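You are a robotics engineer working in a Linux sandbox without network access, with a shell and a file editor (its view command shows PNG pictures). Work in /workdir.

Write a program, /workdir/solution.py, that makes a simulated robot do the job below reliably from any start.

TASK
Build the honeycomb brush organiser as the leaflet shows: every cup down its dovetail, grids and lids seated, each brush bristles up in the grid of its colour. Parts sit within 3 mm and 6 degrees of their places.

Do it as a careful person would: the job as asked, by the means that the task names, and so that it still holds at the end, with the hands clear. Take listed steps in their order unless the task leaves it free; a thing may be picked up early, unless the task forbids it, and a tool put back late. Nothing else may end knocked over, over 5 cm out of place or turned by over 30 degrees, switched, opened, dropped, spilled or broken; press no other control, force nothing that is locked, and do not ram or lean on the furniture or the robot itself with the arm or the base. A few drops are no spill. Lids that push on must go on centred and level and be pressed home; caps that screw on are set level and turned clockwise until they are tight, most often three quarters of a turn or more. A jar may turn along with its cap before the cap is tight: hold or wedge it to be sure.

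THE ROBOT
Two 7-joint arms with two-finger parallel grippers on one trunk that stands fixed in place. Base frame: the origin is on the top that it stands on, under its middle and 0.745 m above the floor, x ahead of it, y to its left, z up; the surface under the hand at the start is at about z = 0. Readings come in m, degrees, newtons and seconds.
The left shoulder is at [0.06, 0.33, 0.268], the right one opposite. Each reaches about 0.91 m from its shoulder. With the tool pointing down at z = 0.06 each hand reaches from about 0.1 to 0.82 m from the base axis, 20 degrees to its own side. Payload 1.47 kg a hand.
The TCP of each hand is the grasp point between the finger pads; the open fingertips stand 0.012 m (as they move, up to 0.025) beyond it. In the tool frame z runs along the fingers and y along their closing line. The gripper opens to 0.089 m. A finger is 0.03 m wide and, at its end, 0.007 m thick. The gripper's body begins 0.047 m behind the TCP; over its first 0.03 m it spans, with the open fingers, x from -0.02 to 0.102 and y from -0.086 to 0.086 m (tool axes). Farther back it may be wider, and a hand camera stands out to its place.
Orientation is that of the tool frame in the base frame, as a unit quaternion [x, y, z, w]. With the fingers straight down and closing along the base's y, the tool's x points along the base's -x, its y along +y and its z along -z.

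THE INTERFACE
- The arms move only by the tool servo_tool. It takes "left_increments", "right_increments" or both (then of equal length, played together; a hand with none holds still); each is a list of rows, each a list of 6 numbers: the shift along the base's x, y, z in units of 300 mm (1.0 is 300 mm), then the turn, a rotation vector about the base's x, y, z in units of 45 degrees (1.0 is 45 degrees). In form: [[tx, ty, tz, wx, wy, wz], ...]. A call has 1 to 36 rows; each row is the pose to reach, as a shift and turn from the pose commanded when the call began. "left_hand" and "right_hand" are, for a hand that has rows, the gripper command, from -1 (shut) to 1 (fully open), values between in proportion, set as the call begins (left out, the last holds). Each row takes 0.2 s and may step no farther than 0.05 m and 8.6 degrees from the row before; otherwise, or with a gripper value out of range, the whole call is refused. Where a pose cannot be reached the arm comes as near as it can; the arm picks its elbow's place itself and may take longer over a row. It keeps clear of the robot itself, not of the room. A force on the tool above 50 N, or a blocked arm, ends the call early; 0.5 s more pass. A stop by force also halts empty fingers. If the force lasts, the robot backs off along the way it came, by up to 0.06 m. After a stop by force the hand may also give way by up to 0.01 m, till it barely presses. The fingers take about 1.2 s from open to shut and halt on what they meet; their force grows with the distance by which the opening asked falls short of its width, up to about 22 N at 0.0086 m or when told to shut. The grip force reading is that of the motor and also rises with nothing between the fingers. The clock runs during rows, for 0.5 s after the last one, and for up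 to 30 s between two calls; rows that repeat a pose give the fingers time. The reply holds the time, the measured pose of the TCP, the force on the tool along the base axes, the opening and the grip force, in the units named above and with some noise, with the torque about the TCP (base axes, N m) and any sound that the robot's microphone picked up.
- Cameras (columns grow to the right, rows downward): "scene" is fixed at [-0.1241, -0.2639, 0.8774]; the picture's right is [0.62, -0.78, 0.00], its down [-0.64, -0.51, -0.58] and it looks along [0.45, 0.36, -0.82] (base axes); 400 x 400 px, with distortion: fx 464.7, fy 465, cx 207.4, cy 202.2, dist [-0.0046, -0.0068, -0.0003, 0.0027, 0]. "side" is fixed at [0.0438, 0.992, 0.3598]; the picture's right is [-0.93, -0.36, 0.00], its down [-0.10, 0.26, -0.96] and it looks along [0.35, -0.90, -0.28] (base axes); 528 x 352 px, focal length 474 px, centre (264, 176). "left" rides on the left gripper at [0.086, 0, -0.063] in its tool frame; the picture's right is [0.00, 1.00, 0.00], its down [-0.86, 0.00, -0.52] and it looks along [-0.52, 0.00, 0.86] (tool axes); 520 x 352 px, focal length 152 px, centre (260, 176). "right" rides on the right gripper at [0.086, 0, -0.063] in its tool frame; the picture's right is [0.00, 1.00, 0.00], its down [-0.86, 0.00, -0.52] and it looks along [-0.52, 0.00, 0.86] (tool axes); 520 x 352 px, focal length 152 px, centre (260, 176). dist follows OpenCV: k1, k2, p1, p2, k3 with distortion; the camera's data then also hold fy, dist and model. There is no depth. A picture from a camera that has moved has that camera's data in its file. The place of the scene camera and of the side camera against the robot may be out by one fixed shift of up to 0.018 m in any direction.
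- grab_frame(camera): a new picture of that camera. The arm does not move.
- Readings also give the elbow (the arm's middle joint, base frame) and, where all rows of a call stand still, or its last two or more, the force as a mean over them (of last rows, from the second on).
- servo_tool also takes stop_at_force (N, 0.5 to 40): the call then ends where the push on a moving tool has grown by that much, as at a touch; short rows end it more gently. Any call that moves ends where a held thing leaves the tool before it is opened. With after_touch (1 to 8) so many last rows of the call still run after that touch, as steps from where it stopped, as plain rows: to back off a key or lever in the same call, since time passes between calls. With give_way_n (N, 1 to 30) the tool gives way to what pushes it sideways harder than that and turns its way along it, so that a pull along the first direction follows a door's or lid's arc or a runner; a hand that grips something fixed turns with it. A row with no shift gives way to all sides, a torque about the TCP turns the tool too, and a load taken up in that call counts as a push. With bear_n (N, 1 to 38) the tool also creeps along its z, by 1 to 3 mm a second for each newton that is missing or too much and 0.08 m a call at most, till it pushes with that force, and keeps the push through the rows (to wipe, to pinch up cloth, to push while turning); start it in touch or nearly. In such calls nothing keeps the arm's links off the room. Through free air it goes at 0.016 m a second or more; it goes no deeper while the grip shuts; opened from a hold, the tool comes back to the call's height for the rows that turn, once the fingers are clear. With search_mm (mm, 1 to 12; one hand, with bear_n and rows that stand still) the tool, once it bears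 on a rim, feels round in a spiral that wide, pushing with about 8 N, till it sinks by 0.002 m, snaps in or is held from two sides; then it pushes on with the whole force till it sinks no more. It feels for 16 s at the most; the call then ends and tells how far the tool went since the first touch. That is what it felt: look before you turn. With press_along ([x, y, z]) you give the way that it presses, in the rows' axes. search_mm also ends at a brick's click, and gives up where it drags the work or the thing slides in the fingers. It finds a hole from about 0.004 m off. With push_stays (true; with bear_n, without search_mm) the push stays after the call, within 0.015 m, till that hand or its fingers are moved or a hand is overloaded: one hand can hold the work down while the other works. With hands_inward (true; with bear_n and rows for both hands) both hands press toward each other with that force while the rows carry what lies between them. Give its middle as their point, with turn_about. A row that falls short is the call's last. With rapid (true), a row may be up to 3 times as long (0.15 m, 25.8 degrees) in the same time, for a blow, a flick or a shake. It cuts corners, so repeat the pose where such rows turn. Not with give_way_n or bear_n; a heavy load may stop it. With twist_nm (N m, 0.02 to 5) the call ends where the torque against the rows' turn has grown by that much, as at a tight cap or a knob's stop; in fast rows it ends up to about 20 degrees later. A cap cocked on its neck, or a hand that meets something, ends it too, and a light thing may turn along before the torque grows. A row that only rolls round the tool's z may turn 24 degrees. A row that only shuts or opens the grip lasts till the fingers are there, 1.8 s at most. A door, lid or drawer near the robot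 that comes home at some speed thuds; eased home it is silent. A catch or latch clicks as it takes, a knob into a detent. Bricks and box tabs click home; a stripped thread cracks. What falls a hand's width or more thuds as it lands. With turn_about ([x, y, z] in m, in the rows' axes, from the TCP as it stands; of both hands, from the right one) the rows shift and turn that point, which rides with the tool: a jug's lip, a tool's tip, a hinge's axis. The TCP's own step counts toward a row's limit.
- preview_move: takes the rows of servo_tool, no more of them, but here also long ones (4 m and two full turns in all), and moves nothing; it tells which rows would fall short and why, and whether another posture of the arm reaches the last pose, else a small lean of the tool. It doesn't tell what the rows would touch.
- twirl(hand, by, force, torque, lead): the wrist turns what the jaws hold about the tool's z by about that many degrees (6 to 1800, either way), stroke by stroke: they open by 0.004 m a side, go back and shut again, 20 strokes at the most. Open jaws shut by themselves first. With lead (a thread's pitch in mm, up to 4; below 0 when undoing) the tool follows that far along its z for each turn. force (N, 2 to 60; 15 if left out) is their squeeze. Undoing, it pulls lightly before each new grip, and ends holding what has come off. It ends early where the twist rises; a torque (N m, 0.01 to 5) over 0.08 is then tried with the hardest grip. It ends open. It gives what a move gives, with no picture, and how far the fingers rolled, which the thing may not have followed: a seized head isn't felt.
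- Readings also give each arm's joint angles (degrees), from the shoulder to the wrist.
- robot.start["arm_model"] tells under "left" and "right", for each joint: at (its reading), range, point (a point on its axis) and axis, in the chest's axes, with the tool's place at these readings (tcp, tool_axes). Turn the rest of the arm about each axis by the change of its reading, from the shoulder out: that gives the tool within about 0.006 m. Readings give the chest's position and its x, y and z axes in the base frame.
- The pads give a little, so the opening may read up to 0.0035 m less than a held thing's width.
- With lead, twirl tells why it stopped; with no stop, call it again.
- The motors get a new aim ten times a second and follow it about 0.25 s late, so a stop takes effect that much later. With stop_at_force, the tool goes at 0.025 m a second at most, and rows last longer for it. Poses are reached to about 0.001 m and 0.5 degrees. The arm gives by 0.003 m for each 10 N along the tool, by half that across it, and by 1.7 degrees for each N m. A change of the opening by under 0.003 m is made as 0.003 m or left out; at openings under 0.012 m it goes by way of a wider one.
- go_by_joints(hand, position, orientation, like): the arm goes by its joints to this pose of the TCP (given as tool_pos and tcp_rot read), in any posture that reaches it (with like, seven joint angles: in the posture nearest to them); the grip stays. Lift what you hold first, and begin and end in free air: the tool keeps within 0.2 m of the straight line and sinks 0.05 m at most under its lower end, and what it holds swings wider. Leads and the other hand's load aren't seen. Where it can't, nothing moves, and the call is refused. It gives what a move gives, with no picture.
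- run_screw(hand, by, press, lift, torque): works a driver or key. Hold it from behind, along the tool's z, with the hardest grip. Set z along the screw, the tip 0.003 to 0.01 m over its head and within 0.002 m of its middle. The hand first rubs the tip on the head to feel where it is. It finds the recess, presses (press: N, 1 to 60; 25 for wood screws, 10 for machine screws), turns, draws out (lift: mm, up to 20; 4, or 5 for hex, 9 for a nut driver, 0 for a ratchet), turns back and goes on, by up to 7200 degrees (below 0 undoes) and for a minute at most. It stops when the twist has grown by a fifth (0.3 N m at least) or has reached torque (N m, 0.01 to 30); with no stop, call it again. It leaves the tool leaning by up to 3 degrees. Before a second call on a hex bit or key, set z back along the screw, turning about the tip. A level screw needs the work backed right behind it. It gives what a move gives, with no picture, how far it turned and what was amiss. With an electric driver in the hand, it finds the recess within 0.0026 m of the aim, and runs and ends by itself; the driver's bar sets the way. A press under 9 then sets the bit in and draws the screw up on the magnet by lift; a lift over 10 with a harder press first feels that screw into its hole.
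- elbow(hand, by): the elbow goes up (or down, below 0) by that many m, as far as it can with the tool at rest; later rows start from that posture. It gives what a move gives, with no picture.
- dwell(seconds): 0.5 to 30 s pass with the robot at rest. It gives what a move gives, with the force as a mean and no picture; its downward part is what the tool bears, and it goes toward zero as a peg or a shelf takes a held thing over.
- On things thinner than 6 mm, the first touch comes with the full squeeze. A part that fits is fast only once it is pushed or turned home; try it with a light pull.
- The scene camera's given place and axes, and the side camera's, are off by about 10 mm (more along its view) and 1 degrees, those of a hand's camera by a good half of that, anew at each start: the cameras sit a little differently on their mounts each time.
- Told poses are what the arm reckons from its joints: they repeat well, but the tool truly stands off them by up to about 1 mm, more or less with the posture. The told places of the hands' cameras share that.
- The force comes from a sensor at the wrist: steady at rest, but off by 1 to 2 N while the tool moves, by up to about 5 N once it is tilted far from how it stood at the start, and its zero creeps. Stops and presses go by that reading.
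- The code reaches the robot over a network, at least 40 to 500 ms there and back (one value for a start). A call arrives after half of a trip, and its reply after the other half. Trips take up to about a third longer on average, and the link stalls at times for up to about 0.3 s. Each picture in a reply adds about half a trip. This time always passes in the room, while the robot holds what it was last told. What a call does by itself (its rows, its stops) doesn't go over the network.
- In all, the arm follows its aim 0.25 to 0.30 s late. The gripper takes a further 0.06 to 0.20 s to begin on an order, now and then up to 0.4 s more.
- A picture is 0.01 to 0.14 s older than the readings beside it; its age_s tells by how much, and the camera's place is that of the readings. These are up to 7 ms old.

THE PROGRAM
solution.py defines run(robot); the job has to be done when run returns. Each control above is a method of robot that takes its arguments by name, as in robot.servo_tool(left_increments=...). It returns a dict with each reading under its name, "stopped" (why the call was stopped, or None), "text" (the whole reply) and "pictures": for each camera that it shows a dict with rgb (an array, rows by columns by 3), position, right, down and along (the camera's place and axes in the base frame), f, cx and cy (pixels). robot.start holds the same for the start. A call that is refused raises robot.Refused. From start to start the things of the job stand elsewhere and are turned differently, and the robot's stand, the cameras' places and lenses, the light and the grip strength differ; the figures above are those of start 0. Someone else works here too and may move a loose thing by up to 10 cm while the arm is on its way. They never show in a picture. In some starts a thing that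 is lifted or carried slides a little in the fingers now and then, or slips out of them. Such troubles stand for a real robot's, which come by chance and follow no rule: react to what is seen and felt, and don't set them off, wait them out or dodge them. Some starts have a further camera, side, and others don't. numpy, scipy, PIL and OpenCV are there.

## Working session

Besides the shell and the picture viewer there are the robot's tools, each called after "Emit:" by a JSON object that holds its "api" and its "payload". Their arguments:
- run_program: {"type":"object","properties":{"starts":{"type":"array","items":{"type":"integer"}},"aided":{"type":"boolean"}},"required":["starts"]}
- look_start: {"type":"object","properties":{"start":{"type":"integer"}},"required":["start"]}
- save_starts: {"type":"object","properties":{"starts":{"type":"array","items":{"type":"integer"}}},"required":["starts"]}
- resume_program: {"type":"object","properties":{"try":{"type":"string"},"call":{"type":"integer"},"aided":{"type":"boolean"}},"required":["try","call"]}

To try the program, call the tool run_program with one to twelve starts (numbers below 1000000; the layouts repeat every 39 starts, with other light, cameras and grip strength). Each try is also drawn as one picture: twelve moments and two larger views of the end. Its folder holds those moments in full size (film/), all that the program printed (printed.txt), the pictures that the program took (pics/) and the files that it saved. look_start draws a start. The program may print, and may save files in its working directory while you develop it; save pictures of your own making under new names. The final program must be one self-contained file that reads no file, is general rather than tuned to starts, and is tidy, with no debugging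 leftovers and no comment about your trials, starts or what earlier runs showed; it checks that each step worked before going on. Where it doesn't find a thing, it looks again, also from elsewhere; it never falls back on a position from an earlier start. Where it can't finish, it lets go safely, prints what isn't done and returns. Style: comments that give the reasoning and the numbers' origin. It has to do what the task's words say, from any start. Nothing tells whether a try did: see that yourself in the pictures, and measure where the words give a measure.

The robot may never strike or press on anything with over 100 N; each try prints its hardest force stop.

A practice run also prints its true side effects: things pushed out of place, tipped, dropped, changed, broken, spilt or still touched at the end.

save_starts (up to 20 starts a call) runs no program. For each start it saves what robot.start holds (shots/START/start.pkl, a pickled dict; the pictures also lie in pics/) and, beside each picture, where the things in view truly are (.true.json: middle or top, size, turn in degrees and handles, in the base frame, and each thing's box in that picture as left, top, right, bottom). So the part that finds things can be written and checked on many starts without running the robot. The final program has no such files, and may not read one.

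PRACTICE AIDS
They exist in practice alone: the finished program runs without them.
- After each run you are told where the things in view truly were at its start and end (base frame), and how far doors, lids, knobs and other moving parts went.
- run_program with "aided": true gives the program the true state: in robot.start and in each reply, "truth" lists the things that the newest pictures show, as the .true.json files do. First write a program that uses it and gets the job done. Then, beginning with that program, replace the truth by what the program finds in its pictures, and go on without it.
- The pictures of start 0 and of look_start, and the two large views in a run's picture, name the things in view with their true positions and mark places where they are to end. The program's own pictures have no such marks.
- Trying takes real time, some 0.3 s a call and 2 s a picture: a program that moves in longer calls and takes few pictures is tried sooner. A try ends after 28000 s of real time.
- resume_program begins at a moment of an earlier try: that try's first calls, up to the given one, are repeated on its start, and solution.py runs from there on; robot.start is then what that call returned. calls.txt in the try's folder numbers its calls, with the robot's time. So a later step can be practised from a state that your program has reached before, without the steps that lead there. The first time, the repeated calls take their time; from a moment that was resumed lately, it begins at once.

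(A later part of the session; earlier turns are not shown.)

```bash
cd /workdir && cat src/c_vision.py src/d_arm.py
```

```text
# ----------------------------------------------------------------------------
# Vision: a thing is found by laying its shape over the edges in the pictures.
# ----------------------------------------------------------------------------
# Colours against the table's white, in logarithms so that shade changes only the last trait:
# the range of hue (0 is red, 90 blue), of its strength, and of lightness.
ANY = (-180, 180)
PALETTE = {"pink": ((-35, 18), (0.13, 2), ANY), "tan": ((-75, -45), (0.1, 0.42), ANY),
           "green": ((-168, -95), (0.08, 2), ANY), "purple": ((15, 80), (0.18, 2), ANY),
           "copper": ((-66, -35), (0.3, 2), ANY), "warm": ((-75, -25), (0.12, 2), ANY),
           "white": (ANY, (0, 0.1), (-0.85, 2)), "dark grey": (ANY, (0, 0.2), (-4, -0.35)),
           "black": (ANY, (0, 0.35), (-4, -0.8))}


class View:
    """One picture of a hand camera."""

    def __init__(self, picture, arm):
        axes = np.array([picture["right"], picture["down"], picture["along"]]).T
        self.told = pose(picture["position"], Rotation.from_matrix(axes).as_matrix())
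        self.tool = self.told @ inverse(MOUNT)
        self.arm, self.hand = arm, hand_shape(arm.gap)
        self.rgb = np.ascontiguousarray(picture["rgb"], np.uint8)
        self.focal = float(picture["f"])
        self.centre = np.array([picture["cx"], picture["cy"]]) - 0.5   # pixel middles lie on whole numbers
        self.size = np.array(self.rgb.shape[1::-1])
        self.fields = {}

    @property
    def camera(self):
        return self.told @ self.arm.camera_error

    @property
    def tones(self):
        """The picture, smoothed against grain; the root makes edges in shade count like those in light."""
        return self.cached("tones", lambda: cv2.GaussianBlur(16 * np.sqrt(self.rgb + np.float32(8)), (0, 0), 0.6))

    def cached(self, key, make):
        if key not in self.fields:
            self.fields[key] = make()
        return self.fields[key]

    def pixels(self, points):
        """Where points, given in the camera's frame, lie in the picture."""
        return points[..., :2] / np.maximum(points[..., 2:], 1e-3) * self.focal + self.centre

    def shows(self, points, others=()):
        """Which points of the room are in the picture, hidden neither by the hand nor by others."""
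        camera = self.camera
        local = apply(inverse(camera), points)
        spots = self.pixels(local)
        clear = (local[:, 2] > 0.02) & np.all((spots > 3) & (spots < self.size - 4), axis=1)
        for shape, place in [(self.hand, self.tool), *others]:
            if not clear.any():
                break
            back = inverse(place)
            eye, ends = apply(back, camera[:3, 3]), apply(back, points[clear])
            rays = ends - eye
            share = np.clip(rays @ (shape.middle - eye) / (rays * rays).sum(axis=1), 0, 1)
            if np.linalg.norm(eye + rays * share[:, None] - shape.middle, axis=1).min() < shape.reach:
                clear[clear] = ~shape.hides(eye, ends)
        return clear

    def visible_edges(self, shape, place, others=()):
        marks = shape.edges(apply(inverse(place), self.camera[:3, 3]))
        return marks[self.shows(apply(place, marks[:, :3]), [(shape, place), *others])]

    def match(self, marks, to_camera, span):
        """Look across each mark, span pixels either way, for the picture's edge.

        Gives the edge's offset, how clear it is (0 to 1), the mark's weight, and how the
        offset changes with the twelve numbers of to_camera.
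        """
        points = apply(to_camera, marks[:, :3])
        spots = self.pixels(points)
        along = self.pixels(points + marks[:, 3:6] @ to_camera[:3, :3].T * 1e-3) - spots
        scale = np.linalg.norm(along, axis=1) + 1e-9
        along /= scale[:, None]
        across = along[:, ::-1] * (1, -1)
        steps = np.arange(-span - 1, span + 1.01, 0.5)
        line = spots[:, None] + across[:, None] * steps[:, None]
        profile = sum(cv2.remap(self.tones, (line + k * along[:, None]).astype(np.float32), None, cv2.INTER_CUBIC,
                                borderMode=cv2.BORDER_REPLICATE) for k in (-1, 0, 1)) / 3
        slope = np.linalg.norm(profile[:, 2:] - profile[:, :-2], axis=2)
        before, here, after = slope[:, :-2], slope[:, 1:-1], slope[:, 2:]
        offsets = steps[2:-2] + 0.25 * (after - before) / np.maximum(2 * here - before - after, 1e-6)
        # Grain alone gives slopes of about 2 a pixel; an edge counts half at 6.
        clarity = ((here >= before) & (here > after)) * here ** 2 / (here ** 2 + 6.0 ** 2)
        best = np.arange(len(marks)), (clarity * np.exp(-2 * (steps[2:-2] / span) ** 2)).argmax(axis=1)
        depth = np.maximum(points[:, 2:], 1e-3)
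        rate = np.hstack([across, -(across * points[:, :2]).sum(axis=1, keepdims=True) / depth]) * self.focal / depth
        rate = rate[:, :, None] * np.hstack([marks[:, :3], np.ones((len(marks), 1))])[:, None]
        # Marks are about 4 mm apart: those that crowd closer than 3 pixels share their weight.
        weight = marks[:, 6] * np.minimum(1, scale * 4 / 3)
        return np.where(clarity[best] > 0, offsets[best], 0), clarity[best], weight, rate.reshape(-1, 12)

    def edge_field(self, blur):
        """Edge directions, as doubled angles so that dark to light equals light to dark, spread by blur."""
        def make():
            dx, dy = (cv2.Sobel(self.tones, cv2.CV_32F, *order, scale=1 / 8) for order in ((1, 0), (0, 1)))
            power = (dx * dx + dy * dy).sum(axis=2) + 6.0 ** 2
            field = np.dstack([(dy * dy - dx * dx).sum(axis=2) / power, -2 * (dx * dy).sum(axis=2) / power])
            field = cv2.GaussianBlur(field * self.open_part()[..., None], (0, 0), blur)
            return np.dstack([field, self.open_part()])
        return self.cached(("edges", blur), make)

    def open_part(self):
        """1 where the picture shows the room and 0 where it shows the hand."""
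        def make():
            spots = np.dstack(np.meshgrid(np.arange(1.5, self.size[0], 4), np.arange(1.5, self.size[1], 4)))
            rays = np.dstack([(spots - self.centre) / self.focal, np.ones(spots.shape[:2])]).reshape(-1, 3)
            lens = MOUNT @ self.arm.camera_error
            hidden = self.hand.hides(lens[:3, 3], apply(lens, rays)).reshape(spots.shape[:2])
            hidden = ndimage.binary_dilation(hidden)
            return cv2.resize(np.float32(~hidden), tuple(self.size), interpolation=cv2.INTER_NEAREST)
        return self.cached("open", make)

    def painted(self, colour):
        """1 where the picture has a colour of the palette, -1 where it has not, 0 on the hand."""
        def classify():
            pixels = self.rgb[self.open_part() > 0][::7].astype(np.float32) + 1
            grey = pixels[pixels.max(axis=1) < 1.3 * pixels.min(axis=1)]
            grey = grey if len(grey) > 100 else pixels
            level = grey.sum(axis=1)
            white = np.median(grey[level >= np.percentile(level, 60)], axis=0)     # the table
            red, green, blue = cv2.split(np.log(cv2.GaussianBlur(self.rgb / white, (0, 0), 0.7) + 0.03))
            traits = (np.degrees(np.arctan2(blue - green, red - green)), np.hypot(blue - green, red - green),
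                      (red + green + blue) / 3)
            inside = {name: np.all([(low <= trait) & (trait <= high) for trait, (low, high) in zip(traits, bounds)],
                                   axis=0) for name, bounds in PALETTE.items()}
            return {name: np.int8((2 * mask - 1) * self.open_part()) for name, mask in inside.items()}
        return self.cached("palette", classify)[colour]

    def colour_votes(self, points, colour):
        """The same at points of the room, with 0 for those outside the picture."""
        spots = np.round(self.pixels(apply(inverse(self.camera), points))).astype(int)
        within = np.all((spots >= 0) & (spots < self.size), axis=-1)
        return self.painted(colour)[spots[..., 1] * within, spots[..., 0] * within] * within

    def nearness(self, points):
        """How much this view counts at the points: less and less beyond 0.2 m."""
        return np.float32(np.minimum(1, 0.2 / np.linalg.norm(points - self.camera[:3, 3], axis=-1)) ** 3)


class Fit:
    """How a shape lies over the pictures: its pose, the share of its visible edges that the
    pictures bear out, and how much of it was visible (in marks)."""

    def __init__(self, place, support, seen):
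        self.pose, self.support, self.seen = place, support, seen


def adjust(terms, slack, spans):
    """Least squares on the distances from marks to the pictures' edges.

    terms: (view, marks, function from the unknowns to the marks' frame in the camera's)
    slack: how far each unknown is expected to lie from 0
    spans: how many pixels far to look for edges, round by round
    """
    unknowns, steps = np.zeros(len(slack)), np.eye(len(slack)) * 0.01
    prior = np.diag(0.5 / np.square(slack))     # edges are good to about 0.7 pixels, as neighbours err alike
    terms = [term for term in terms if len(term[1])]
    for span in spans if terms else ():
        rows = []
        for view, marks, frame in terms:
            now = frame(unknowns)
            offset, clarity, weight, rate = view.match(marks, now, span)
            change = np.array([(frame(unknowns + step) - now)[:3].ravel() for step in steps]).T / 0.01
            rows.append(np.column_stack([offset, clarity * weight, rate @ change]))
        rows = np.vstack(rows)
        offset, weight, jacobian, move = rows[:, 0], rows[:, 1], rows[:, 2:], np.zeros(len(slack))
        for _ in range(4):
            robust = weight / (1 + ((offset - jacobian @ move) / (0.25 * span)) ** 2)
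            move = np.linalg.solve(jacobian.T @ (jacobian * robust[:, None]) + prior,
                                   jacobian.T @ (robust * offset) - prior @ unknowns)
        unknowns = unknowns + move
    return unknowns


def judge(shape, place, views, others=(), edges=None):
    borne = seen = 0.0
    for view in views:
        marks = view.visible_edges(shape, place, others) if edges is None else edges(view)
        if len(marks):
            offset, clarity, weight, _ = view.match(marks, inverse(view.camera) @ place, 2)
            borne += (weight * clarity * np.exp(-(offset / 0.8) ** 2)).sum()
            seen += weight.sum()
    return Fit(place, borne / max(seen, 1e-6), seen)


# Slack in millimetres and degrees along and about a thing's own axes.
FREE = (8, 8, 8, 10, 10, 10)
ON_TABLE = (8, 8, 0.01, 0.01, 0.01, 8)
WIDE, NARROW = (5, 4, 3, 2, 2, 1.5), (3, 2, 1.5, 1.5)


def refine(shape, place, views, others=(), slack=FREE, spans=WIDE, pivot=None):
    """Settle a rough pose onto the pictures' edges. The slack counts from pivot, a pose in the shape's frame."""
    pivot = shift(*shape.middle) if pivot is None else pivot
    start, back = place @ pivot, inverse(pivot)
    terms = [(view, view.visible_edges(shape, place, others),
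              lambda x, first=inverse(view.camera) @ start: first @ nudge(x) @ back) for view in views]
    return judge(shape, start @ nudge(adjust(terms, slack, spans)) @ back, views, others)


def sweep(view, marks, places, blur):
    """Lay marks, already turned, at many places of the room: the same marks at all, or its own at each.

    Gives for each place the agreement with the picture's edges and the weight of the marks in sight.
    """
    back, marks = np.float32(inverse(view.camera)), np.float32(marks)
    points, along = (marks[..., k:k + 3] @ back[:3, :3].T for k in (0, 3))
    origins = apply(back, np.float32(places))
    x, y, z = (origins[:, k, None] + points[..., k] for k in range(3))
    z = np.maximum(z, 1e-3)
    x, y = x / z, y / z
    dx, dy = along[..., 0] - x * along[..., 2], along[..., 1] - y * along[..., 2]
    centre = np.float32(view.centre)
    found = cv2.remap(view.edge_field(blur), x * view.focal + centre[0], y * view.focal + centre[1], cv2.INTER_LINEAR)
    agreement = (found[..., 0] * (dx * dx - dy * dy) + found[..., 1] * 2 * dx * dy) / (dx * dx + dy * dy + 1e-6)
    return (agreement * marks[..., 6]).sum(axis=1), (found[..., 2] * marks[..., 6]).sum(axis=1)


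def search(marks_for, turns, places, views, blur=1.5):
    """Try every turn at every place; give each place's best score and the turn that has it.

    marks_for(view, turn) gives the marks to try, about the point that is to lie at the place.
    Views count the more the nearer they are and the more of the marks they show.
    """
    scores = np.zeros((len(turns), len(places)), np.float32)
    nearness = [view.nearness(places) for view in views]
    for row, turn in zip(scores, turns):
        total = np.full(len(places), 2.0, np.float32)     # keeps a few stray marks from scoring high
        for view, near in zip(views, nearness):
            marks = marks_for(view, turn)
            if len(marks) and near.max() > 0.05:
                marks = np.hstack([marks[:, :3] @ turn.T, marks[:, 3:6] @ turn.T, marks[:, 6:]])
                agreement, weight = sweep(view, marks, places, blur)
                row += agreement * near
                total += weight * near
        row /= total
    return scores.max(axis=0), scores.argmax(axis=0)


def lattice(low, high, step):
    axes = [np.linspace(a, b, int(round((b - a) / step)) + 1) for a, b in zip(low, high)]
    return np.array(np.meshgrid(*axes)).reshape(3, -1).T


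def peaks(scores, places, apart, most):
    """Indices of the best places that lie at least apart from each other."""
    scores, found = scores.copy(), []
    while len(found) < most and scores.max(initial=0) > 0:
        found.append(scores.argmax())
        scores[np.linalg.norm(places - places[found[-1]], axis=1) < apart] = 0
    return found


# ----------------------------------------------------------------------------
# The arms.
# ----------------------------------------------------------------------------
class Setback(Exception):
    """A step did not work; the job looks again and tries anew."""


class Unreachable(Setback):
    """The arm cannot get there in the posture chosen."""


def hand_pose(place, camera_side, pitch=0.0):
    """The tool pointing down, its camera toward the heading camera_side; pitch lifts the camera's side."""
    return pose(place, rotation((0, 0, camera_side)) @ rotation((180, 0, 0)) @ rotation((0, pitch, 0)))


def between(a, b, share):
    return pose(a[:3, 3] + (b[:3, 3] - a[:3, 3]) * share,
                rotation(rotvec_of(b[:3, :3] @ a[:3, :3].T) * share) @ a[:3, :3])


class Arm:
    def __init__(self, robot, name):
        self.robot, self.name = robot, name
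        model = robot.start["arm_model"][name]
        chest = pose(robot.start["chest position"], np.array(robot.start["chest axes"]).T)
        self.zero, self.limits = np.array(model["at"]), np.array(model["range"])
        self.points = apply(chest, model["point"])
        self.axes = np.array([unit(chest[:3, :3] @ axis) for axis in model["axis"]])
        self.home = chest @ pose(model["tcp"], Rotation.from_matrix(np.array(model["tool_axes"]).T).as_matrix())
        self.shoulder = self.points[0]
        self.camera_error = np.eye(4)
        self.held = self.grasp = None
        self.take(robot.start)
        self.aim = self.tool

    def take(self, reply):
        self.tool = pose(reply[self.name + "_tool_pos"], Rotation.from_quat(reply[self.name + "_tcp_rot"]).as_matrix())
        self.joints = np.array(reply[self.name + "_joint angles"], float)
        self.gap = reply[self.name + "_finger_gap"]
        self.force = np.array(reply[self.name + "_wrist_force"])
        return reply["stopped"]

    # Kinematics, used to choose postures and to foresee where the links pass.
    def forward(self, joints):
        """The tool's pose, and a point on each joint's axis with that axis."""
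        turn, offset, points, axes = np.eye(3), np.zeros(3), [], []
        for point, axis, angle in zip(self.points, self.axes, joints - self.zero):
            points.append(turn @ point + offset)
            axes.append(turn @ axis)
            turn = turn @ rotation(axis * angle)
            offset = points[-1] - turn @ point
        return pose(offset, turn) @ self.home, np.array(points), np.array(axes)

    def links(self, joints):
        """The tool's pose, and points along the middle of foot and upper arm, and of forearm and wrist."""
        tool, points, axes = self.forward(joints)
        forearm = points[4] + axes[4] * (axes[4] @ (points[3] - points[4]))
        return (tool, np.vstack([np.linspace(self.shoulder * (1, 1, 0), self.shoulder, 8), np.linspace(*points[1:3], 8)]),
                np.vstack([points[3], np.linspace(forearm, points[4], 8), tool[:3, 3] - np.outer((0.2, 0.25), tool[:3, 2])]))

    def solve(self, goal, joints):
        """Joint angles near the given ones that reach goal, with the third (the elbow's swing) kept."""
        joints, free = np.array(joints, float), [0, 1, 3, 4, 5, 6]
        for _ in range(25):
            tool, points, axes = self.forward(joints)
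            turn = cv2.Rodrigues(goal[:3, :3] @ tool[:3, :3].T)[0].ravel()
            error = np.concatenate([goal[:3, 3] - tool[:3, 3], 0.2 * turn])     # a radian counts as 0.2 m
            if np.linalg.norm(error) < 3e-4:
                return joints
            jacobian = np.vstack([np.cross(axes, tool[:3, 3] - points).T, 0.2 * axes.T])[:, free]
            step = np.degrees(jacobian.T @ np.linalg.solve(jacobian @ jacobian.T + 1e-5 * np.eye(6), error))
            joints[free] += step * min(1, 30 / np.abs(step).max())
        return None

    def allows(self, joints):
        return (joints is not None and np.all(joints > self.limits[:, 0] + 4) and np.all(joints < self.limits[:, 1] - 4)
                and joints[3] > 35)     # the elbow well short of straight

    def postures(self, goal):
        """Postures that reach goal: elbow up first, then swung aside, then with the wrist turned over,
        which reaches closest to the arm's own foot."""
        wrist = goal[:3, 3] - 0.247 * goal[:3, 2] - self.shoulder
        if np.linalg.norm(wrist) > 0.72:
            return
        sense, out = np.sign(self.axes[0, 2]), bearing(wrist)
        roll = -sense * (bearing(turn_onto(goal[:3, 2], -UP) @ goal[:3, 0]) - out)
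        for swing, over in ((0, 0), (25, 0), (-25, 0), (55, 0), (-55, 0), (45, 1), (-45, 1), (20, 1), (-20, 1)):
            joints = self.solve(goal, [sense * out, -20, swing, 130, 180 * over, 70 - 140 * over, roll + 180 * over])
            if joints is not None and self.allows(wrap(joints)):
                yield wrap(joints)

    # Motion.
    def rows(self, poses):
        return [[*((p[:3, 3] - self.aim[:3, 3]) / 0.3), *(rotvec_of(p[:3, :3] @ self.aim[:3, :3].T) / 45)]
                for p in poses]

    def servo(self, poses, **options):
        stopped = self.take(self.robot.servo_tool(**{self.name + "_increments": self.rows(poses)}, **options))
        # After a stop, or short of its aim, the robot counts the next rows from about where the tool is.
        distance, angle = gap_between(self.tool, poses[-1])
        self.aim = self.tool if stopped or distance > 0.002 or angle > 1.5 else poses[-1]
        return stopped

    def line(self, goal, speed):
        distance, angle = gap_between(self.aim, goal)
        count = int(np.clip(np.ceil(max(distance / (0.2 * speed), angle / 7)), 1, 35))
        return [between(self.aim, goal, k / count) for k in range(1, count + 1)]

    def glide(self, goal, speed=0.15):
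        """Go straight through free air and come to rest."""
        for _ in range(3):
            if self.servo(self.line(goal, speed) + [goal]):
                raise Setback("the %s hand was stopped on its way" % self.name)
            if self.aim is goal:
                return
        raise Unreachable("the %s hand falls short of its goal" % self.name)

    def probe(self, goal, force, **options):
        """Go straight until the push has grown by force. Gives the distance left to go."""
        start = self.aim
        if self.servo(self.line(goal, 0.025), stop_at_force=force, **options) and not options:
            # After a touch the next rows count from the line, as far along as the tool got.
            way = goal[:3, 3] - start[:3, 3]
            self.aim = between(start, goal, (self.tool[:3, 3] - start[:3, 3]) @ way / (way @ way))
        return gap_between(self.tool, goal)[0]

    def can_follow(self, poses):
        return "would fall short" not in self.robot.preview_move(**{self.name + "_increments": self.rows(poses)})["text"]

    def swing(self, goal, joints):
        """Go by the joints into a chosen posture."""
        try:
            reply = self.robot.go_by_joints(hand=self.name, position=goal[:3, 3].tolist(), like=joints.tolist(),
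                                            orientation=Rotation.from_matrix(goal[:3, :3]).as_quat().tolist())
        except self.robot.Refused as refusal:
            raise Unreachable("the %s arm cannot swing there: %s" % (self.name, refusal))
        stopped = self.take(reply)
        self.aim = self.tool if stopped or gap_between(self.tool, goal)[0] > 0.003 else goal
        if stopped:
            raise Setback("the %s arm was stopped in its swing" % self.name)

    def set_gap(self, width):
        self.servo([self.aim], **{self.name + "_hand": float(np.clip(2 * width / FULL_OPENING - 1, -1, 1))})

    def look(self):
        # The tool rests up to 1 mm off its aim. Counting the next rows from where it is cancels that.
        self.aim = self.tool
        return View(self.robot.grab_frame(camera=self.name)["pictures"][self.name], self)
```

```bash
cd /workdir && cat src/e_finding.py src/f_world.py
```

```text
# ----------------------------------------------------------------------------
# Finding the stand, and on it the true place of a hand's camera.
# ----------------------------------------------------------------------------
STAND = SHAPES["stand"]
HUB_MARKS = STAND.marks[STAND.marks[:, 2] > HUB_TOP - 1e-4]
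SIXTH_TURNS = [rotation((0, 0, yaw)) for yaw in range(0, 60, 10)]
FOUND = 0.55    # support of true fits lies above 0.65, that of false ones below 0.45


def like_turn(place, model, period=60):
    """Of a symmetric thing's equal poses, the one turned most like the model."""
    turn = bearing(place[:3, :3].T @ model[:3, 0])
    return place @ spin(z=turn - wrap(turn, period))


def find_stand(views, middle, radius, others=(), slack=(8, 8, 8, 1, 1, 8)):
    """The stand within radius of middle, or None. By default it may seem sunk or aslant, as it
    does to a camera that is not yet calibrated."""
    places = lattice((-radius, -radius, 0), (radius, radius, 0), 0.0025) + (*middle[:2], 0)
    scores, turns = search(lambda view, turn: HUB_MARKS, SIXTH_TURNS, places, views, 1.0)
    fits = [refine(STAND, pose(places[k], SIXTH_TURNS[turns[k]]), views, others, slack, WIDE + NARROW)
            for k in peaks(scores, places, 0.015, 2 + int(radius / 0.02))]
    return max((fit for fit in fits if fit.support > FOUND and fit.seen > 30), key=lambda fit: fit.support, default=None)


def find_moved(shape, place, views, others):
    """The stand with what is built on it, within 0.12 m and 60 degrees of place; or None."""
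    places = lattice((-0.12, -0.12, 0), (0.12, 0.12, 0), 0.003) + place[:3, 3]
    turns = [rotation((0, 0, yaw)) @ place[:3, :3] for yaw in range(-60, 61, 5)]
    marks = shape.edges(UP)
    marks = marks[(marks[:, 2] > 0.05) & (np.abs(marks[:, 5]) < 0.1) & ~shape.hides(UP, marks[:, :3])]     # the rims
    scores, best = search(lambda view, turn: marks[::len(marks) // 200 + 1], turns, places, views, 1.0)
    fits = [refine(shape, pose(places[k], turns[best[k]]), views, others, ON_TABLE) for k in peaks(scores, places, 0.015, 6)]
    return max((fit for fit in fits if fit.support > FOUND - 0.1), key=lambda fit: fit.support, default=None)


def calibrate(arm, sightings, stand, stand_slack):
    """Find how the camera sits on its mount from (view, the stand's pose by that view alone).

    Gives the fit of the stand, which may shift and turn on the table by about stand_slack.
    """
    slack = np.array([6, 6, 6, 0.7, 0.7, 0.7, stand_slack, stand_slack, stand_slack])   # the mounts' stated scatter
    corners = np.array([(*corner, z) for corner in hexagon(FLAT)[::2] for z in (PLATE_TOP, HUB_TOP)])
    seen = [apply(inverse(view.camera) @ like_turn(place, stand), corners) for view, place in sightings]
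    views = [view for view, _ in sightings]

    def moved(x):
        return stand @ nudge((x[6], x[7], 0, 0, 0, x[8]))

    def misfit(x):
        gaps = [apply(view.told @ nudge(x), points) - apply(moved(x), corners) for view, points in zip(views, seen)]
        return np.concatenate([np.ravel(gaps) / 0.002, x / slack])

    # First make the single sightings agree, which brings the edges within reach; then fit the edges.
    rough = optimize.least_squares(misfit, np.zeros(9), loss="soft_l1").x
    for spans in (WIDE, NARROW):
        arm.camera_error = nudge(rough)
        terms = [(view, view.visible_edges(STAND, moved(rough)),
                  lambda x, told=view.told: inverse(told @ nudge(rough + x)) @ moved(rough + x)) for view in views]
        rough = rough + adjust(terms, slack, spans)
    arm.camera_error = nudge(rough)
    return judge(STAND, moved(rough), views)


# ----------------------------------------------------------------------------
# Finding the other things.
# ----------------------------------------------------------------------------
def nearest(views, point, most, within=0.42):
    """The views that have point in the picture from close by."""
    ranked = sorted(views, key=lambda view: -view.nearness(point))
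    return [view for view in ranked if np.linalg.norm(view.camera[:3, 3] - point) < within
            and view.colour_votes(point, "white")][:most]


def find_leaflet(views):
    """The leaflet leans back by 30 degrees on an easel, somewhere along the back of the table."""
    shape, places = SHAPES["leaflet"], lattice((0.42, 0.0, 0), (0.6, 0.44, 0), 0.004)
    turns = [rotation((0, 0, yaw)) @ rotation((0, 30, 0)) for yaw in range(-14, 15, 2)]
    scores, best = search(lambda view, turn: shape.marks[::2], turns, places, views)
    k = scores.argmax()
    fit = refine(shape, pose(places[k], turns[best[k]]), views, slack=(3, 3, 1, 0.3, 0.5, 1), pivot=np.eye(4))
    return fit if fit.support > 0.35 else None      # its thin lines bear less than a body's edges


def attitudes(tilts, step, rolls):
    """Turns that tilt a thing's axis by each of tilts, toward all sides, step degrees apart."""
    return [rotation((0, 0, side)) @ rotation((0, tilt, 0)) @ rotation((0, 0, roll)) for tilt in tilts
            for side in np.linspace(0, 360, max(1, round(360 * np.sin(np.radians(tilt)) / step)), endpoint=False)
            for roll in rolls]


def ways_to_rest(kind, fallen):
    """How a cup or cover may lie: the height of a point on its axis, the heights above the table at
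    which that point may be, the part's turns, and colours that have to show near that point."""
    paint = SHAPES[kind].paint
    standing = attitudes((0, 14), 14, range(0, 60, 10))     # one foot on the board's edge tilts a part
    if kind in CUPS:
        height = CUP_HEIGHT[kind]
        if fallen:
            ball = UP * height / 2 + 0.015 * np.vstack([np.eye(3), -np.eye(3)])
            turns = attitudes((30, 45, 60, 75, 90), 10, (0, 30))
            return height / 2, np.arange(0.026, 0.058, 0.004), turns, {COLOUR[kind]: ball}
        return height, [height + 0.001, height + 0.007], standing, paint
    if fallen:
        turns = attitudes((0, 15, 30, 50, 70, 90), 16, range(0, 60, 15))
        return LID_TOP, np.arange(0.012, 0.125, 0.004), turns, {"warm": [UP * 0.019], COLOUR[kind]: 0.4 * paint[COLOUR[kind]]}
    return LID_TOP, np.arange(0.012, 0.025, 0.004), standing, paint


def colour_share(views, points, colour):
    """How much of points (places by points by 3) has the colour, over the views that show them."""
    agree, total = 0.0, 0.05
    for view in views:
        votes, near = view.colour_votes(points, colour), view.nearness(points[:, 0])
        agree, total = agree + (votes > 0).mean(axis=1) * near, total + (votes != 0).mean(axis=1) * near
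    return agree / total


def likeness(kind, place, views, others):
    """How well the worst of a part's colours shows where it should; 1 if none of it is in sight."""
    shares = []
    for colour, points in SHAPES[kind].paint.items():
        points = apply(place, points)
        votes = np.concatenate([view.colour_votes(points, colour)[view.shows(points, others)] for view in views])
        shares.append(((votes > 0).sum() + 0.5) / ((votes != 0).sum() + 0.5))
    return min(shares)


def fitting_shape(kind):
    """Loose cups are fitted without their rail, whose side is judged afterwards."""
    return PLAIN_CUPS.get(kind, SHAPES[kind])


def guesses(kind, fallen, views, low, high, is_taken, most):
    """Rough poses at which the pictures suggest a cup or cover of this kind, the likeliest first."""
    shape, (anchor, heights, turns, paint) = fitting_shape(kind), ways_to_rest(kind, fallen)
    step = 0.004 if fallen and kind in CUPS else 0.003
    cells = {}
    for height in heights:
        places = lattice((*low, height), (*high, height), step)
        for colour, points in paint.items():
            places = places[colour_share(views, places[:, None] + points - UP * anchor, colour) > 0.45]
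        for place in places[~is_taken(places)]:
            cells.setdefault(tuple(place // 0.07), []).append(place)
    found = []
    # Which edges are in sight, and where an outline runs, is worked out once for each cell of places.
    for places in map(np.array, cells.values()):
        middle = places.mean(axis=0)

        def marks_for(view, turn):
            eye = turn.T @ (view.camera[:3, 3] - middle) + UP * anchor
            marks = shape.edges(eye)
            marks = marks[np.abs(marks[:, 2] - anchor) < (0.03 if kind in CUPS and not fallen else 0.07)]
            return marks[~shape.hides(eye, marks[:, :3])] - (0, 0, anchor, 0, 0, 0, 0)

        scores, best = search(marks_for, turns, places, nearest(views, middle, 4))
        found += [(scores[k], *places[k], best[k]) for k in peaks(scores, places, 0.012, 3)]
    found = np.array(found).reshape(-1, 5)
    return [pose(found[k, 1:4], turns[int(found[k, 4])]) @ shift(z=-anchor)
            for k in peaks(found[:, 0], found[:, 1:4], 0.012, most)]


def brush_guesses(kind, fallen, views, low, high, is_taken, most):
    """The same for a brush: a straight rod of the handle's colour that runs into a ferrule."""
    anchor, colour = 0.085, COLOUR[kind]
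    axes = np.array([turn[:, 2] for turn in attitudes(range(0, 101, 5) if fallen else [0], 5, [0])])
    found = [np.zeros((0, 7))]
    for height in np.arange(0.005, 0.13, 0.003) if fallen else [anchor + BOARD_TOP]:
        places = lattice((*low, height), (*high, height), 0.003 if fallen else 0.002)
        places = places[colour_share(views, places[:, None], colour) > (0.6 if fallen else 0.4)]
        places = places[~is_taken(places)]
        above_table = axes[np.minimum(height - axes[:, 2] * anchor, height + axes[:, 2] * 0.07) > -0.002]
        for some in np.array_split(places, len(places) * len(above_table) // 30000 + 1):
            rods = np.hstack([np.repeat(some, len(above_table), axis=0), np.tile(above_table, (len(some), 1))])
            for along, shade in ((-0.02, colour), (0.018, colour), (np.mean(FERRULE) - anchor, "warm")):
                rods = rods[colour_share(views, (rods[:, :3] + along * rods[:, 3:])[:, None], shade) > 0.4]
            score, total = np.zeros(len(rods)), np.full(len(rods), 2.0)
            for view in views if len(rods) else ():
                aside = np.cross(rods[:, 3:], rods[:, :3] - view.camera[:3, 3])
                aside *= BRUSH_RADII[kind][0] / np.linalg.norm(aside, axis=1, keepdims=True)
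                marks = np.stack([np.column_stack([along * rods[:, 3:] + side * aside, rods[:, 3:], np.ones(len(rods))])
                                  for along in np.linspace(-0.03, 0.05, 8) for side in (-1, 1)], axis=1)
                agreement, weight = sweep(view, marks, rods[:, :3], 1.0)
                score, total = score + agreement * view.nearness(rods[:, :3]), total + weight * view.nearness(rods[:, :3])
            found.append(np.column_stack([score / total, rods]))
    found = np.vstack(found)
    return [pose(found[k, 1:4], turn_onto(UP, found[k, 4:])) @ shift(z=-anchor)
            for k in peaks(found[:, 0], found[:, 1:4], 0.012, most)]


def look_alikes(kind, place):
    """Poses that a rough search cannot tell from place."""
    if kind in CUPS:
        ends = (np.eye(4), shift(z=CUP_HEIGHT[kind]) @ spin(x=180))
        return [place @ end @ spin(z=roll) for end in ends for roll in range(0, 60, 15 if 40 < tilt_of(place) < 140 else 60)]
    return [place, place @ spin(z=60)] if "grid" in kind else [place]


def best_fit(kind, place, views, others):
    """The best of the look-alikes; a toppled cup more likely leans mouth up, which settles a near tie."""
    shape = fitting_shape(kind)
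    views = nearest(views, apply(place, shape.middle), 6)
    fits = [refine(shape, alike, views, others) for alike in look_alikes(kind, place)]
    fit = max(fits, key=lambda fit: fit.support + 0.02 * fit.pose[2, 2])
    fit = refine(shape, fit.pose, views, others, spans=NARROW)
    fit.likeness = likeness(kind, fit.pose, views, others) if views else 0
    return fit


def rail_votes(kind, place, view, others):
    """For each of a cup's six sides, how much the picture speaks for the rail being there.

    Edges that a rail would show count for it where they are found, and against it where not.
    """
    votes = []
    for side in range(0, 360, 60):
        trial = place @ spin(z=side)
        fit = judge(RAIL_ALONE, trial, [view], [(PLAIN_CUPS[kind], place), *others])
        votes.append((fit.support - 0.35) * fit.seen)
    return np.array(votes)


# ----------------------------------------------------------------------------
# What is where.
# ----------------------------------------------------------------------------
DEBUG = False #DEV
def log(*a): print("%.0f" % getattr(globals().get("DEV"), "t", 0), *a) #DEV
def diff(a, b): return "d(%.1f %.1f %.1f|%.1f %.1f %.1f)" % (*((b[:3, 3] - a[:3, 3]) * 1000), *rotvec_of(b[:3, :3] @ a[:3, :3].T)) #DEV
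def show(a): return "(%.3f %.3f %.3f y%.0f t%.0f)" % (*a[:3, 3], yaw_of(a), tilt_of(a)) #DEV
KIT = {"black brush": 3, "purple brush": 3, "tall": 2, "low": 2, "medium": 2, "purple grid": 1, "black grid": 1, "lid": 4}
TABLE = (0.08, -0.46), (0.6, 0.82)      # the part of the table that the hands can work on


class Thing:
    def __init__(self, kind, place, shape=None):
        self.kind, self.pose, self.shape = kind, place, shape or SHAPES[kind]
        self.rail_votes = np.zeros(6)
        self.slot = None    # once it is built in

    @property
    def middle(self):
        return apply(self.pose, self.shape.middle)

    def fills(self, points):
        """Which points lie in the room that it takes up."""
        x, y, z = apply(inverse(self.pose), points).T
        if self.kind == "leaflet":
            return (x > -0.005) & (np.abs(y) < 0.22)
        radius = 0.012 if self.kind in BRUSHES else 0.032
        return (np.hypot(x, y) < radius) & (z > -0.003) & (z < 2 * self.shape.middle[2] + 0.002)

    @property
    def skin(self):
        return apply(self.pose, self.shape.skin)

    def weigh_rail(self, views, others):
        """Add what the views say about the rail, and turn the cup's x axis to the likeliest side."""
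        self.rail_votes += sum(rail_votes(self.kind, self.pose, view, others) for view in views)
        side = self.rail_votes.argmax()
        self.pose, self.rail_votes = self.pose @ spin(z=60 * side), np.roll(self.rail_votes, -side)


class World:
    def __init__(self):
        self.things = []
        self.stand = self.rack = None
        self.bare = np.zeros((0, 3))    # points of the table that neither a board nor the cloth covers

    def add(self, kind, place, shape=None):
        self.things.append(Thing(kind, place, shape))
        return self.things[-1]

    def of_kind(self, *kinds):
        return [thing for thing in self.things if thing.kind in kinds]

    def loose(self, *kinds):
        return [thing for thing in self.of_kind(*(kinds or KIT)) if not thing.slot]

    def built(self):
        return [thing for thing in self.things if thing.slot]

    def bodies(self, *but):
        return [(thing.shape, thing.pose) for thing in self.things if thing not in but]

    def missing(self, kind):
        return KIT[kind] - len(self.of_kind(kind))

    def is_taken(self, points):
        return np.any([thing.fills(points) for thing in self.things if thing.kind != "rack"], axis=0)

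    def seek(self, views, low=TABLE[0], high=TABLE[1]):
        """Look in the views for all parts that are missing: first standing, then fallen."""
        known, fits = list(self.things), {kind: [] for kind in KIT}
        # A weak fit is taken only once no fallen part explains the pictures better.
        for (fallen, enough), kind in itertools.product(((False, 0.55), (True, 0.42)), KIT):
            if not self.missing(kind):
                continue
            guess = brush_guesses if kind in BRUSHES else guesses
            for place in guess(kind, fallen, views, low, high, self.is_taken, 3 + 2 * self.missing(kind)):
                fits[kind].append(best_fit(kind, place, views, self.bodies()))
            if DEBUG: print(kind,fallen,' | '.join('%.2f %.2f %d'%(f.support,f.likeness,f.seen) for f in fits[kind])) #DEV
            for fit in sorted(fits[kind], key=lambda fit: -fit.support * np.sqrt(fit.likeness)):
                middle = apply(fit.pose, SHAPES[kind].middle)
                if (self.missing(kind) and fit.support > enough - 0.08 * (kind in BRUSHES) and fit.likeness > 0.45
                        and fit.seen > 25 and not self.is_taken(middle[None])[0]):
                    self.add(kind, fit.pose)
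            self.place_rack()
        # Now that it is known what hides what, fit them once more.
        for thing in self.of_kind(*KIT):
            if thing not in known:
                near, others = nearest(views, thing.middle, 6), self.bodies(thing)
                thing.pose = refine(fitting_shape(thing.kind), thing.pose, near, others, spans=NARROW).pose
                if thing.kind in CUPS:
                    thing.weigh_rail(near, others)

    def review(self, views):
        """Settle the loose parts that the views show, and forget those that they should show but do not."""
        for thing in self.loose():
            near = nearest(views, thing.middle, 4, 0.33)
            fit = refine(fitting_shape(thing.kind), thing.pose, near, self.bodies(thing), spans=NARROW)
            if fit.seen > 40 and fit.support < 0.35:
                self.things.remove(thing)

    def track_stand(self, views, search_round=False):
        """Follow the stand and all that is built on it. Tells whether the views bear it out."""
        built, before = self.built(), self.stand.pose
        shape, others = Compound([(thing.shape, inverse(before) @ thing.pose) for thing in built]), self.bodies(*built)
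        if search_round:
            fit = find_moved(shape, before, views, others)
        else:
            fit = refine(shape, before, views, others, (2, 2, 0.01, 0.01, 0.01, 2), WIDE)
        log("stand", fit and "%.2f %d" % (fit.support, fit.seen), fit and diff(before, fit.pose)) #DEV
        if not fit or fit.support < 0.35:
            return False
        place = like_turn(fit.pose, before) if len(built) == 1 else fit.pose
        for thing in built:
            thing.pose = place @ inverse(before) @ thing.pose
        return True

    def note_bare_table(self, views):
        places = lattice((*TABLE[0], 0), (*TABLE[1], 0), 0.01)
        self.bare = places[colour_share(views, places[:, None], "white") > 0.7]

    def free_spots(self, *but):
        """Spots of bare table, 40 mm all round, those with the most room for the hand first."""
        counts = spatial.cKDTree(self.bare).query_ball_point(self.bare, 0.04, return_length=True)
        spots = self.bare[(counts >= 0.9 * np.pi * 4 ** 2) & (np.abs(self.bare[:, 0] - 0.33) < 0.13)]
        cloud = np.vstack([thing.skin for thing in self.things if thing not in but])
        room = spatial.cKDTree(cloud[:, :2]).query(spots[:, :2])[0]
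        scores = (room > 0.055) * (np.minimum(room, 0.11) + 0.1 - 0.1 * np.linalg.norm(spots - self.stand.pose[:3, 3], axis=1))
        return spots[peaks(scores, spots, 0.06, 4)]

    def place_rack(self):
        """The rack is a block that stands 20 mm out round the brushes' feet."""
        feet = [thing.pose[:2, 3] for thing in self.of_kind(*BRUSHES) if thing.slot is None and tilt_of(thing.pose) < 10]
        if len(feet) >= 5:
            middle, size, yaw = cv2.minAreaRect(np.float32(feet))
            x, y = np.array(size) / 2 + 0.021
            self.rack = self.rack or self.add("rack", None, SHAPES["lid"])
            self.rack.pose = upright((*middle, 0), yaw)
            self.rack.shape = prism_shape(rectangle(-x, x, -y, y), 0, RACK_TOP, 0.005)
```

```bash
cd /workdir && cat src/g_planner.py
```

```text
# ----------------------------------------------------------------------------
# Ways to hold a part.
# ----------------------------------------------------------------------------
RELEASE = 0.006     # the jaws open by this much to let go


class Grasp:
    """The tool's pose in a part's frame, and the width that the jaws hold.

    spare is the room on each side as they come down, stand_off the way back along the fingers
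    until they are clear of the part, and cost how much less the grasp is liked than the best.
    """

    def __init__(self, tool, width, spare, stand_off, cost):
        self.tool, self.width, self.stand_off, self.cost = tool, width, stand_off, cost
        self.opening = width + 2 * spare


def fingertips_at(place, side, pitch, width, across=0.0, beyond=0.0):
    """The tool with the middle of its fingertips at place, then shifted along its own x and z."""
    return hand_pose(place, side, pitch) @ shift(across, 0, beyond - fingertip(width))


def cup_grasps(kind):
    """From outside at the rim. The slanting ones, and those across corners, are for a cup that has fallen."""
    pitches = (0, 15, -15, 30, -30, 45, -45, 60, -60, 120, -120, 135, -135)
    for side, pitch, depth in itertools.product(range(0, 360, 30), pitches, (0.022, 0.011)):
        corners = side % 60 == 0
        if abs(pitch) < 30 and corners or abs(pitch) > 30 and depth < 0.02:
            continue
        width = 2 * FLAT / (np.cos(np.pi / 6) if corners else 1)
        height = CUP_HEIGHT[kind] - depth if abs(pitch) < 90 else depth
        tool = fingertips_at(UP * height, side, pitch, width, beyond=0.012 * abs(heading(pitch)[1]))
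        # With the camera on the rail's side, one picture shows both the rail and its slot.
        cost = abs(pitch) / 90 + corners + 0.3 * (depth < 0.02) + 0.3 * (heading(side)[0] < 0.5)
        yield Grasp(tool, width, 0.007, depth + 0.014 + 0.03 * abs(heading(pitch)[1]), cost)


def cover_grasps(kind):
    """By the knob, the pads 2 mm above the plate; one that lies on its back, by the plate's edges."""
    for side in range(0, 360, 30):
        width = 2 * KNOB_RADIUS[kind]
        for pitch in (0, 15, -15):
            height = LID_TOP + 0.002 + 0.015 * abs(heading(pitch)[1])
            yield Grasp(fingertips_at(UP * height, side, pitch, width), width, 0.008, 0.03, abs(pitch) / 30)
        width = 2 * FLAT / (np.cos(np.pi / 6) if side % 60 == 0 else 1)
        for pitch in (75, -75, 90, -90, 105, -105, 120, -120):
            yield Grasp(fingertips_at(UP * 0.008, side, pitch, width, beyond=0.006), width, 0.008, 0.045, 2)


def brush_grasps(kind):
    """By the ferrule, with a corner of the slanting pads: they pass under the bristles, and
    the camera, level with the grip, sees the whole handle and the hole that it is to enter."""
    width = 2 * BRUSH_RADII[kind][0]
    # Pitch, the corner's height, how far it reaches past the axis (less for a brush that lies), and cost.
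    ways = (-35, 0.118, 0.008, 0), (-45, 0.122, 0.008, 0.3), (-60, 0.125, 0.004, 1.5)
    for side, (pitch, height, past, cost) in itertools.product(range(0, 360, 15), ways):
        yield Grasp(fingertips_at(UP * height - heading(side) * past, side, pitch, width, across=0.015), width, 0.007, 0.04, cost)


def box_distance(points, boxes):
    outside = np.maximum(np.maximum(boxes[:, 0] - points[:, None], points[:, None] - boxes[:, 1]), 0)
    return np.sqrt((outside * outside).sum(axis=2).min(initial=1))


def clears_part(grasp, kind):
    """Whether the hand, opened a little, is clear of the very part that it is to hold."""
    return box_distance(apply(inverse(grasp.tool), SHAPES[kind].skin), hand_boxes(grasp.width + RELEASE)) > 0.0005


GRASPS = {kind: [grasp for grasp in make(kind) if clears_part(grasp, kind)]
          for kinds, make in ((CUPS, cup_grasps), (COVERS, cover_grasps), (BRUSHES, brush_grasps)) for kind in kinds}


# ----------------------------------------------------------------------------
# Planning: which arm, which grasp, which posture and which way.
# ----------------------------------------------------------------------------
LINK_RADIUS = 0.055
MAST = np.linspace((0, 0, 0), (0, 0, 0.6), 16)      # the scene camera's, between the shoulders
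MAST_BRACKET = prism_shape(rectangle(-0.1, 0.105, -0.045, 0.045), 0, 0.125)


def lowest(tool, gap, load=()):
    """The height of the lowest point of the hand and of its load (points in the tool frame)."""
    boxes = hand_boxes(gap)
    own = (boxes.mean(axis=1) @ tool[2, :3] - (boxes[:, 1] - boxes[:, 0]) / 2 @ np.abs(tool[2, :3])).min()
    return tool[2, 3] + (np.reshape(load, (-1, 3)) @ tool[2, :3]).min(initial=own)


def load_of(thing, grasp):
    return apply(inverse(grasp.tool), thing.shape.skin[::3]) if thing else np.zeros((0, 3))


def lean_of(tool):
    return 180 - tilt_of(tool)


class Space:
    """The room that some things leave free."""

    def __init__(self, things):
        clouds = [apply(thing.pose, thing.shape.skin) for thing in things]
        self.cloud = np.vstack([MAST_BRACKET.skin, *clouds]).astype(np.float32)
        self.parts = np.vstack([np.zeros((1, 3)), *(c for c, thing in zip(clouds, things) if thing.kind != "leaflet")])
        self.tree = spatial.cKDTree(self.cloud, balanced_tree=False)

    def round_hand(self, tool, gap, most):
        boxes, points = np.float32(hand_boxes(gap)), apply(np.float32(inverse(tool)), self.cloud)
        near = (points > boxes.min(axis=(0, 1)) - most) & (points < boxes.max(axis=(0, 1)) + most)
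        return min(most, box_distance(points[near.all(axis=1)], boxes))

    def round_points(self, points, most):
        return self.tree.query(points, distance_upper_bound=most)[0].min(initial=most)

    def top(self, point, radius):
        """The height of what stands within radius of a plumb line through point."""
        return self.parts[np.hypot(*(self.parts - point).T[:2]) < radius, 2].max(initial=0)


class Station:
    """An arm at a place of work: the tool's pose and the joints there."""

    def __init__(self, arm, tool, joints, cost):
        self.arm, self.tool, self.joints, self.cost = arm, tool, joints, cost


class Planner:
    def __init__(self, world, arms):
        self.world, self.arms = world, arms
        self.ceiling = BOARD_TOP + BRUSH_LENGTH     # how high a thing may stand that has not been seen
        self.refused = []                           # stations that the robot turned down
        self.rests = {}
        for arm in arms:
            # At rest an arm points out to its own side, so that its elbow does not lean over the work.
            outward = 72 * np.sign(arm.shoulder[1])
            tool = hand_pose(arm.shoulder * (1, 1, 0) + heading(outward) * 0.47 + UP * 0.3, outward)
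            self.rests[arm] = Station(arm, tool, next(arm.postures(tool)), 0)
        self.rest_links = {arm: np.vstack(arm.links(rest.joints)[1:]) for arm, rest in self.rests.items()}

    def other(self, arm):
        return self.arms[1 - self.arms.index(arm)]

    def space(self, *but):
        return Space([thing for thing in self.world.things if thing not in but])

    def body_slack(self, arm, joints, gap, space):
        """By how much a posture is clear of the robot itself, of the room and of the things."""
        tool, upper, fore = arm.links(joints)
        back, boxes, other = inverse(tool), hand_boxes(gap), self.rest_links[self.other(arm)]
        links = np.vstack([upper[8:], fore])
        x, _, z = np.vstack([links, apply(tool, [(0, 0, -0.15), (0, 0, -0.03), (0.06, 0, -0.07)])]).T + LINK_RADIUS
        return min(box_distance(apply(back, upper), boxes) - 0.068,     # what the robot allows to its own links
                   box_distance(apply(back, other), boxes) - 0.15,      # and to the other arm's
                   box_distance(apply(back, MAST), boxes) - 0.06,
                   spatial.distance.cdist(links, other).min() - 0.19,
                   spatial.distance.cdist(links, MAST).min() - 0.06 - LINK_RADIUS,
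                   space.round_points(links, 0.1) - 0.02 - LINK_RADIUS,
                   links[:, 2].min() - 0.03 - LINK_RADIUS,
                   # The wall behind the table is at x = 0.73; from z = 0.5 up, a lamp stands out to x = 0.575.
                   (0.7 - x).min(), np.maximum(0.56 - x, 0.485 - z).min())

    def above(self, tool, gap, space, load=()):
        """The tool raised until hand and load are 25 mm above all that stands near."""
        top = max(self.ceiling, space.top(tool[:3, 3], 0.16))
        return lifted(tool, max(0, top + 0.025 - lowest(tool, gap, load)))

    def reach(self, arm, poses, gap, space):
        """A station at the first of the poses, from which the arm reaches the others too."""
        for joints in arm.postures(poses[0]):
            if any(bad.arm is arm and np.abs(bad.joints - joints).max() < 8 for bad in self.refused):
                continue
            chain = (arm.solve(goal, joints) for goal in poses)
            if all(arm.allows(link) and self.body_slack(arm, link, gap, space) > 0 for link in chain):
                awkward = abs(joints[2]) / 80 + 1.2 * (abs(joints[4]) > 100) + max(0, joints[3] - 165) / 15
                return Station(arm, poses[0], joints, awkward)
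        return None

    def station(self, arm, thing, place, grasp, gap, space):
        """How an arm can take a thing at place, or let go of it there, with its jaws at gap; or None."""
        tool = place @ grasp.tool
        backed = tool @ shift(z=-grasp.stand_off)
        if lowest(tool, grasp.width) < np.clip(apply(place, thing.shape.skin)[:, 2].min(), 0, BOARD_TOP):
            return None
        room = 0.007
        for step in [tool, between(tool, backed, 0.5), backed, lifted(tool, 0.02), lifted(tool, 0.05), lifted(backed, 0.04)]:
            room = space.round_hand(step, gap, room)
            if room < 0.0012:
                return None
        highest = self.above(tool, gap, space, load_of(thing, grasp))
        found = self.reach(arm, [tool, backed, highest], gap, space)
        if found:
            found.cost += (0.007 - room) / 0.006
        return found

    def transfer(self, things, targets, busy):
        """The best way to bring one of the things to one of the targets, as (thing, grasp, station to take
        it, target's index, station to leave it); or None. busy is the arm that is not at rest.

        targets are (pose, cost). If the arm holds the thing already, only the second half is planned.
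        """
        options = []
        for thing in things:
            held = busy.held is thing
            for grasp, arm in itertools.product([busy.grasp] if held else GRASPS[thing.kind], [busy] if held else self.arms):
                start = thing.pose @ grasp.tool
                for k, (target, cost) in enumerate(targets if lean_of(start) < 66 or held else ()):
                    end = target @ grasp.tool
                    if lean_of(end) < 66:
                        # The wrist's roll and the distance stand in for the time that the way takes.
                        rolls = [wrap(bearing(tool[:3, 0]) - bearing(tool[:3, 3] - arm.shoulder)) for tool in (start, end)]
                        cost += (grasp.cost + (lean_of(start) + lean_of(end)) / 120 + 0.7 * (arm is not busy)
                                 + abs(rolls[0] - rolls[1]) / 600 + max(np.abs(rolls)) / 900
                                 + max(0.5, np.linalg.norm(start[:2, 3] - arm.shoulder[:2])))
                        options.append((cost, arm, thing, grasp, k))
        spaces, stations, found = {}, {}, []

        def station(arm, thing, place, grasp, gap):
            key = arm, round(gap, 4), np.round((place @ grasp.tool) + 0.0, 4).tobytes()
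            if key not in stations:
                space = spaces[thing] = spaces.get(thing) or self.space(thing)
                stations[key] = self.station(arm, thing, place, grasp, gap, space)
            return stations[key]

        for cost, arm, thing, grasp, k in sorted(options, key=lambda option: option[0]):
            # Stations only add to the cost, so those that come later can gain little.
            if found and cost > min(found, key=lambda way: way[0])[0] - 0.15 - 0.02 * len(found):
                break
            end = station(arm, thing, targets[k][0], grasp, grasp.width + RELEASE)
            start = end and (end if busy.held is thing else station(arm, thing, thing.pose, grasp, grasp.opening))
            if start:
                found.append((cost + start.cost + end.cost, thing, grasp, start, k, end))
        return min(found, key=lambda way: way[0])[1:] if found else None

    def viewpoint(self, arm, point, height, back, sides, pitch):
        """The quickest station with the camera at height, and back from point toward one of the sides."""
        space, found = self.space(arm.held), []
        for side in sides:
            tool = hand_pose((0, 0, 0), side, pitch)
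            tool[:3, 3] = point * np.array([1, 1, 0]) + heading(side) * back + UP * height - tool[:3, :3] @ MOUNT[:3, 3]
            found.append(self.reach(arm, [self.above(tool, arm.gap, space, load_of(arm.held, arm.grasp))], arm.gap, space))
        return min(filter(None, found), key=lambda at: 3 * at.cost + np.abs(at.joints - arm.joints).max() / 90, default=None)

    def route(self, arm, goal, joints):
        """Postures on the way to goal, such that even swings from one to the next keep clear; or None."""
        space, load = self.space(arm.held), load_of(arm.held, arm.grasp)

        def slack(posture):
            tool = arm.forward(posture)[0]
            return min(self.body_slack(arm, posture, arm.gap, space), lowest(tool, arm.gap, load) - self.ceiling - 0.01,
                       min(space.round_hand(tool, arm.gap, 0.02), space.round_points(apply(tool, load), 0.02)) - 0.02)

        def samples(a, b):
            return np.linspace(a, b, int(np.abs((b - a) * (1, 1, 1, 1, 0.6, 0.6, 0.3)).max() / 3) + 2)

        def legs(a, b):
            """The robot makes a swing as asked only if the tool neither strays far nor sinks on it."""
            places = np.array([arm.forward(posture)[0][:3, 3] for posture in np.linspace(a, b, 9)])
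            strays = np.linalg.norm(places - np.linspace(places[0], places[-1], 9), axis=1).max()
            if strays < 0.15 and places[:, 2].min() > places[[0, -1], 2].min() - 0.035:
                return [b]
            return legs(a, (a + b) / 2) + legs((a + b) / 2, b)

        needed = min(0, slack(arm.joints), slack(joints)) - 0.004
        detours = itertools.product((0, -12, -30), (0, 25, -25, 50, -50), (0, 0.05, 0.11))
        for lean, turn, rise in sorted(detours, key=lambda d: abs(d[0]) / 30 + abs(d[1]) / 25 + d[2] / 0.1):
            ends = [arm.solve(lifted(tool, rise), near) for tool, near in ((arm.tool, arm.joints), (goal, joints))]
            if rise and not all(map(arm.allows, ends)):
                continue
            first, last = ends if rise else (arm.joints, joints)
            stops = [(first + last) / 2 + (turn, lean, 0, 0, 0, 0, 0)] if lean or turn else []
            stops = [arm.joints, *([first, *stops, last] if rise else stops), joints]
            if all(slack(posture) > needed for a, b in zip(stops, stops[1:]) for posture in samples(a, b)):
                return [stop for a, b in zip(stops, stops[1:]) for stop in legs(a, b)]
        return None
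```

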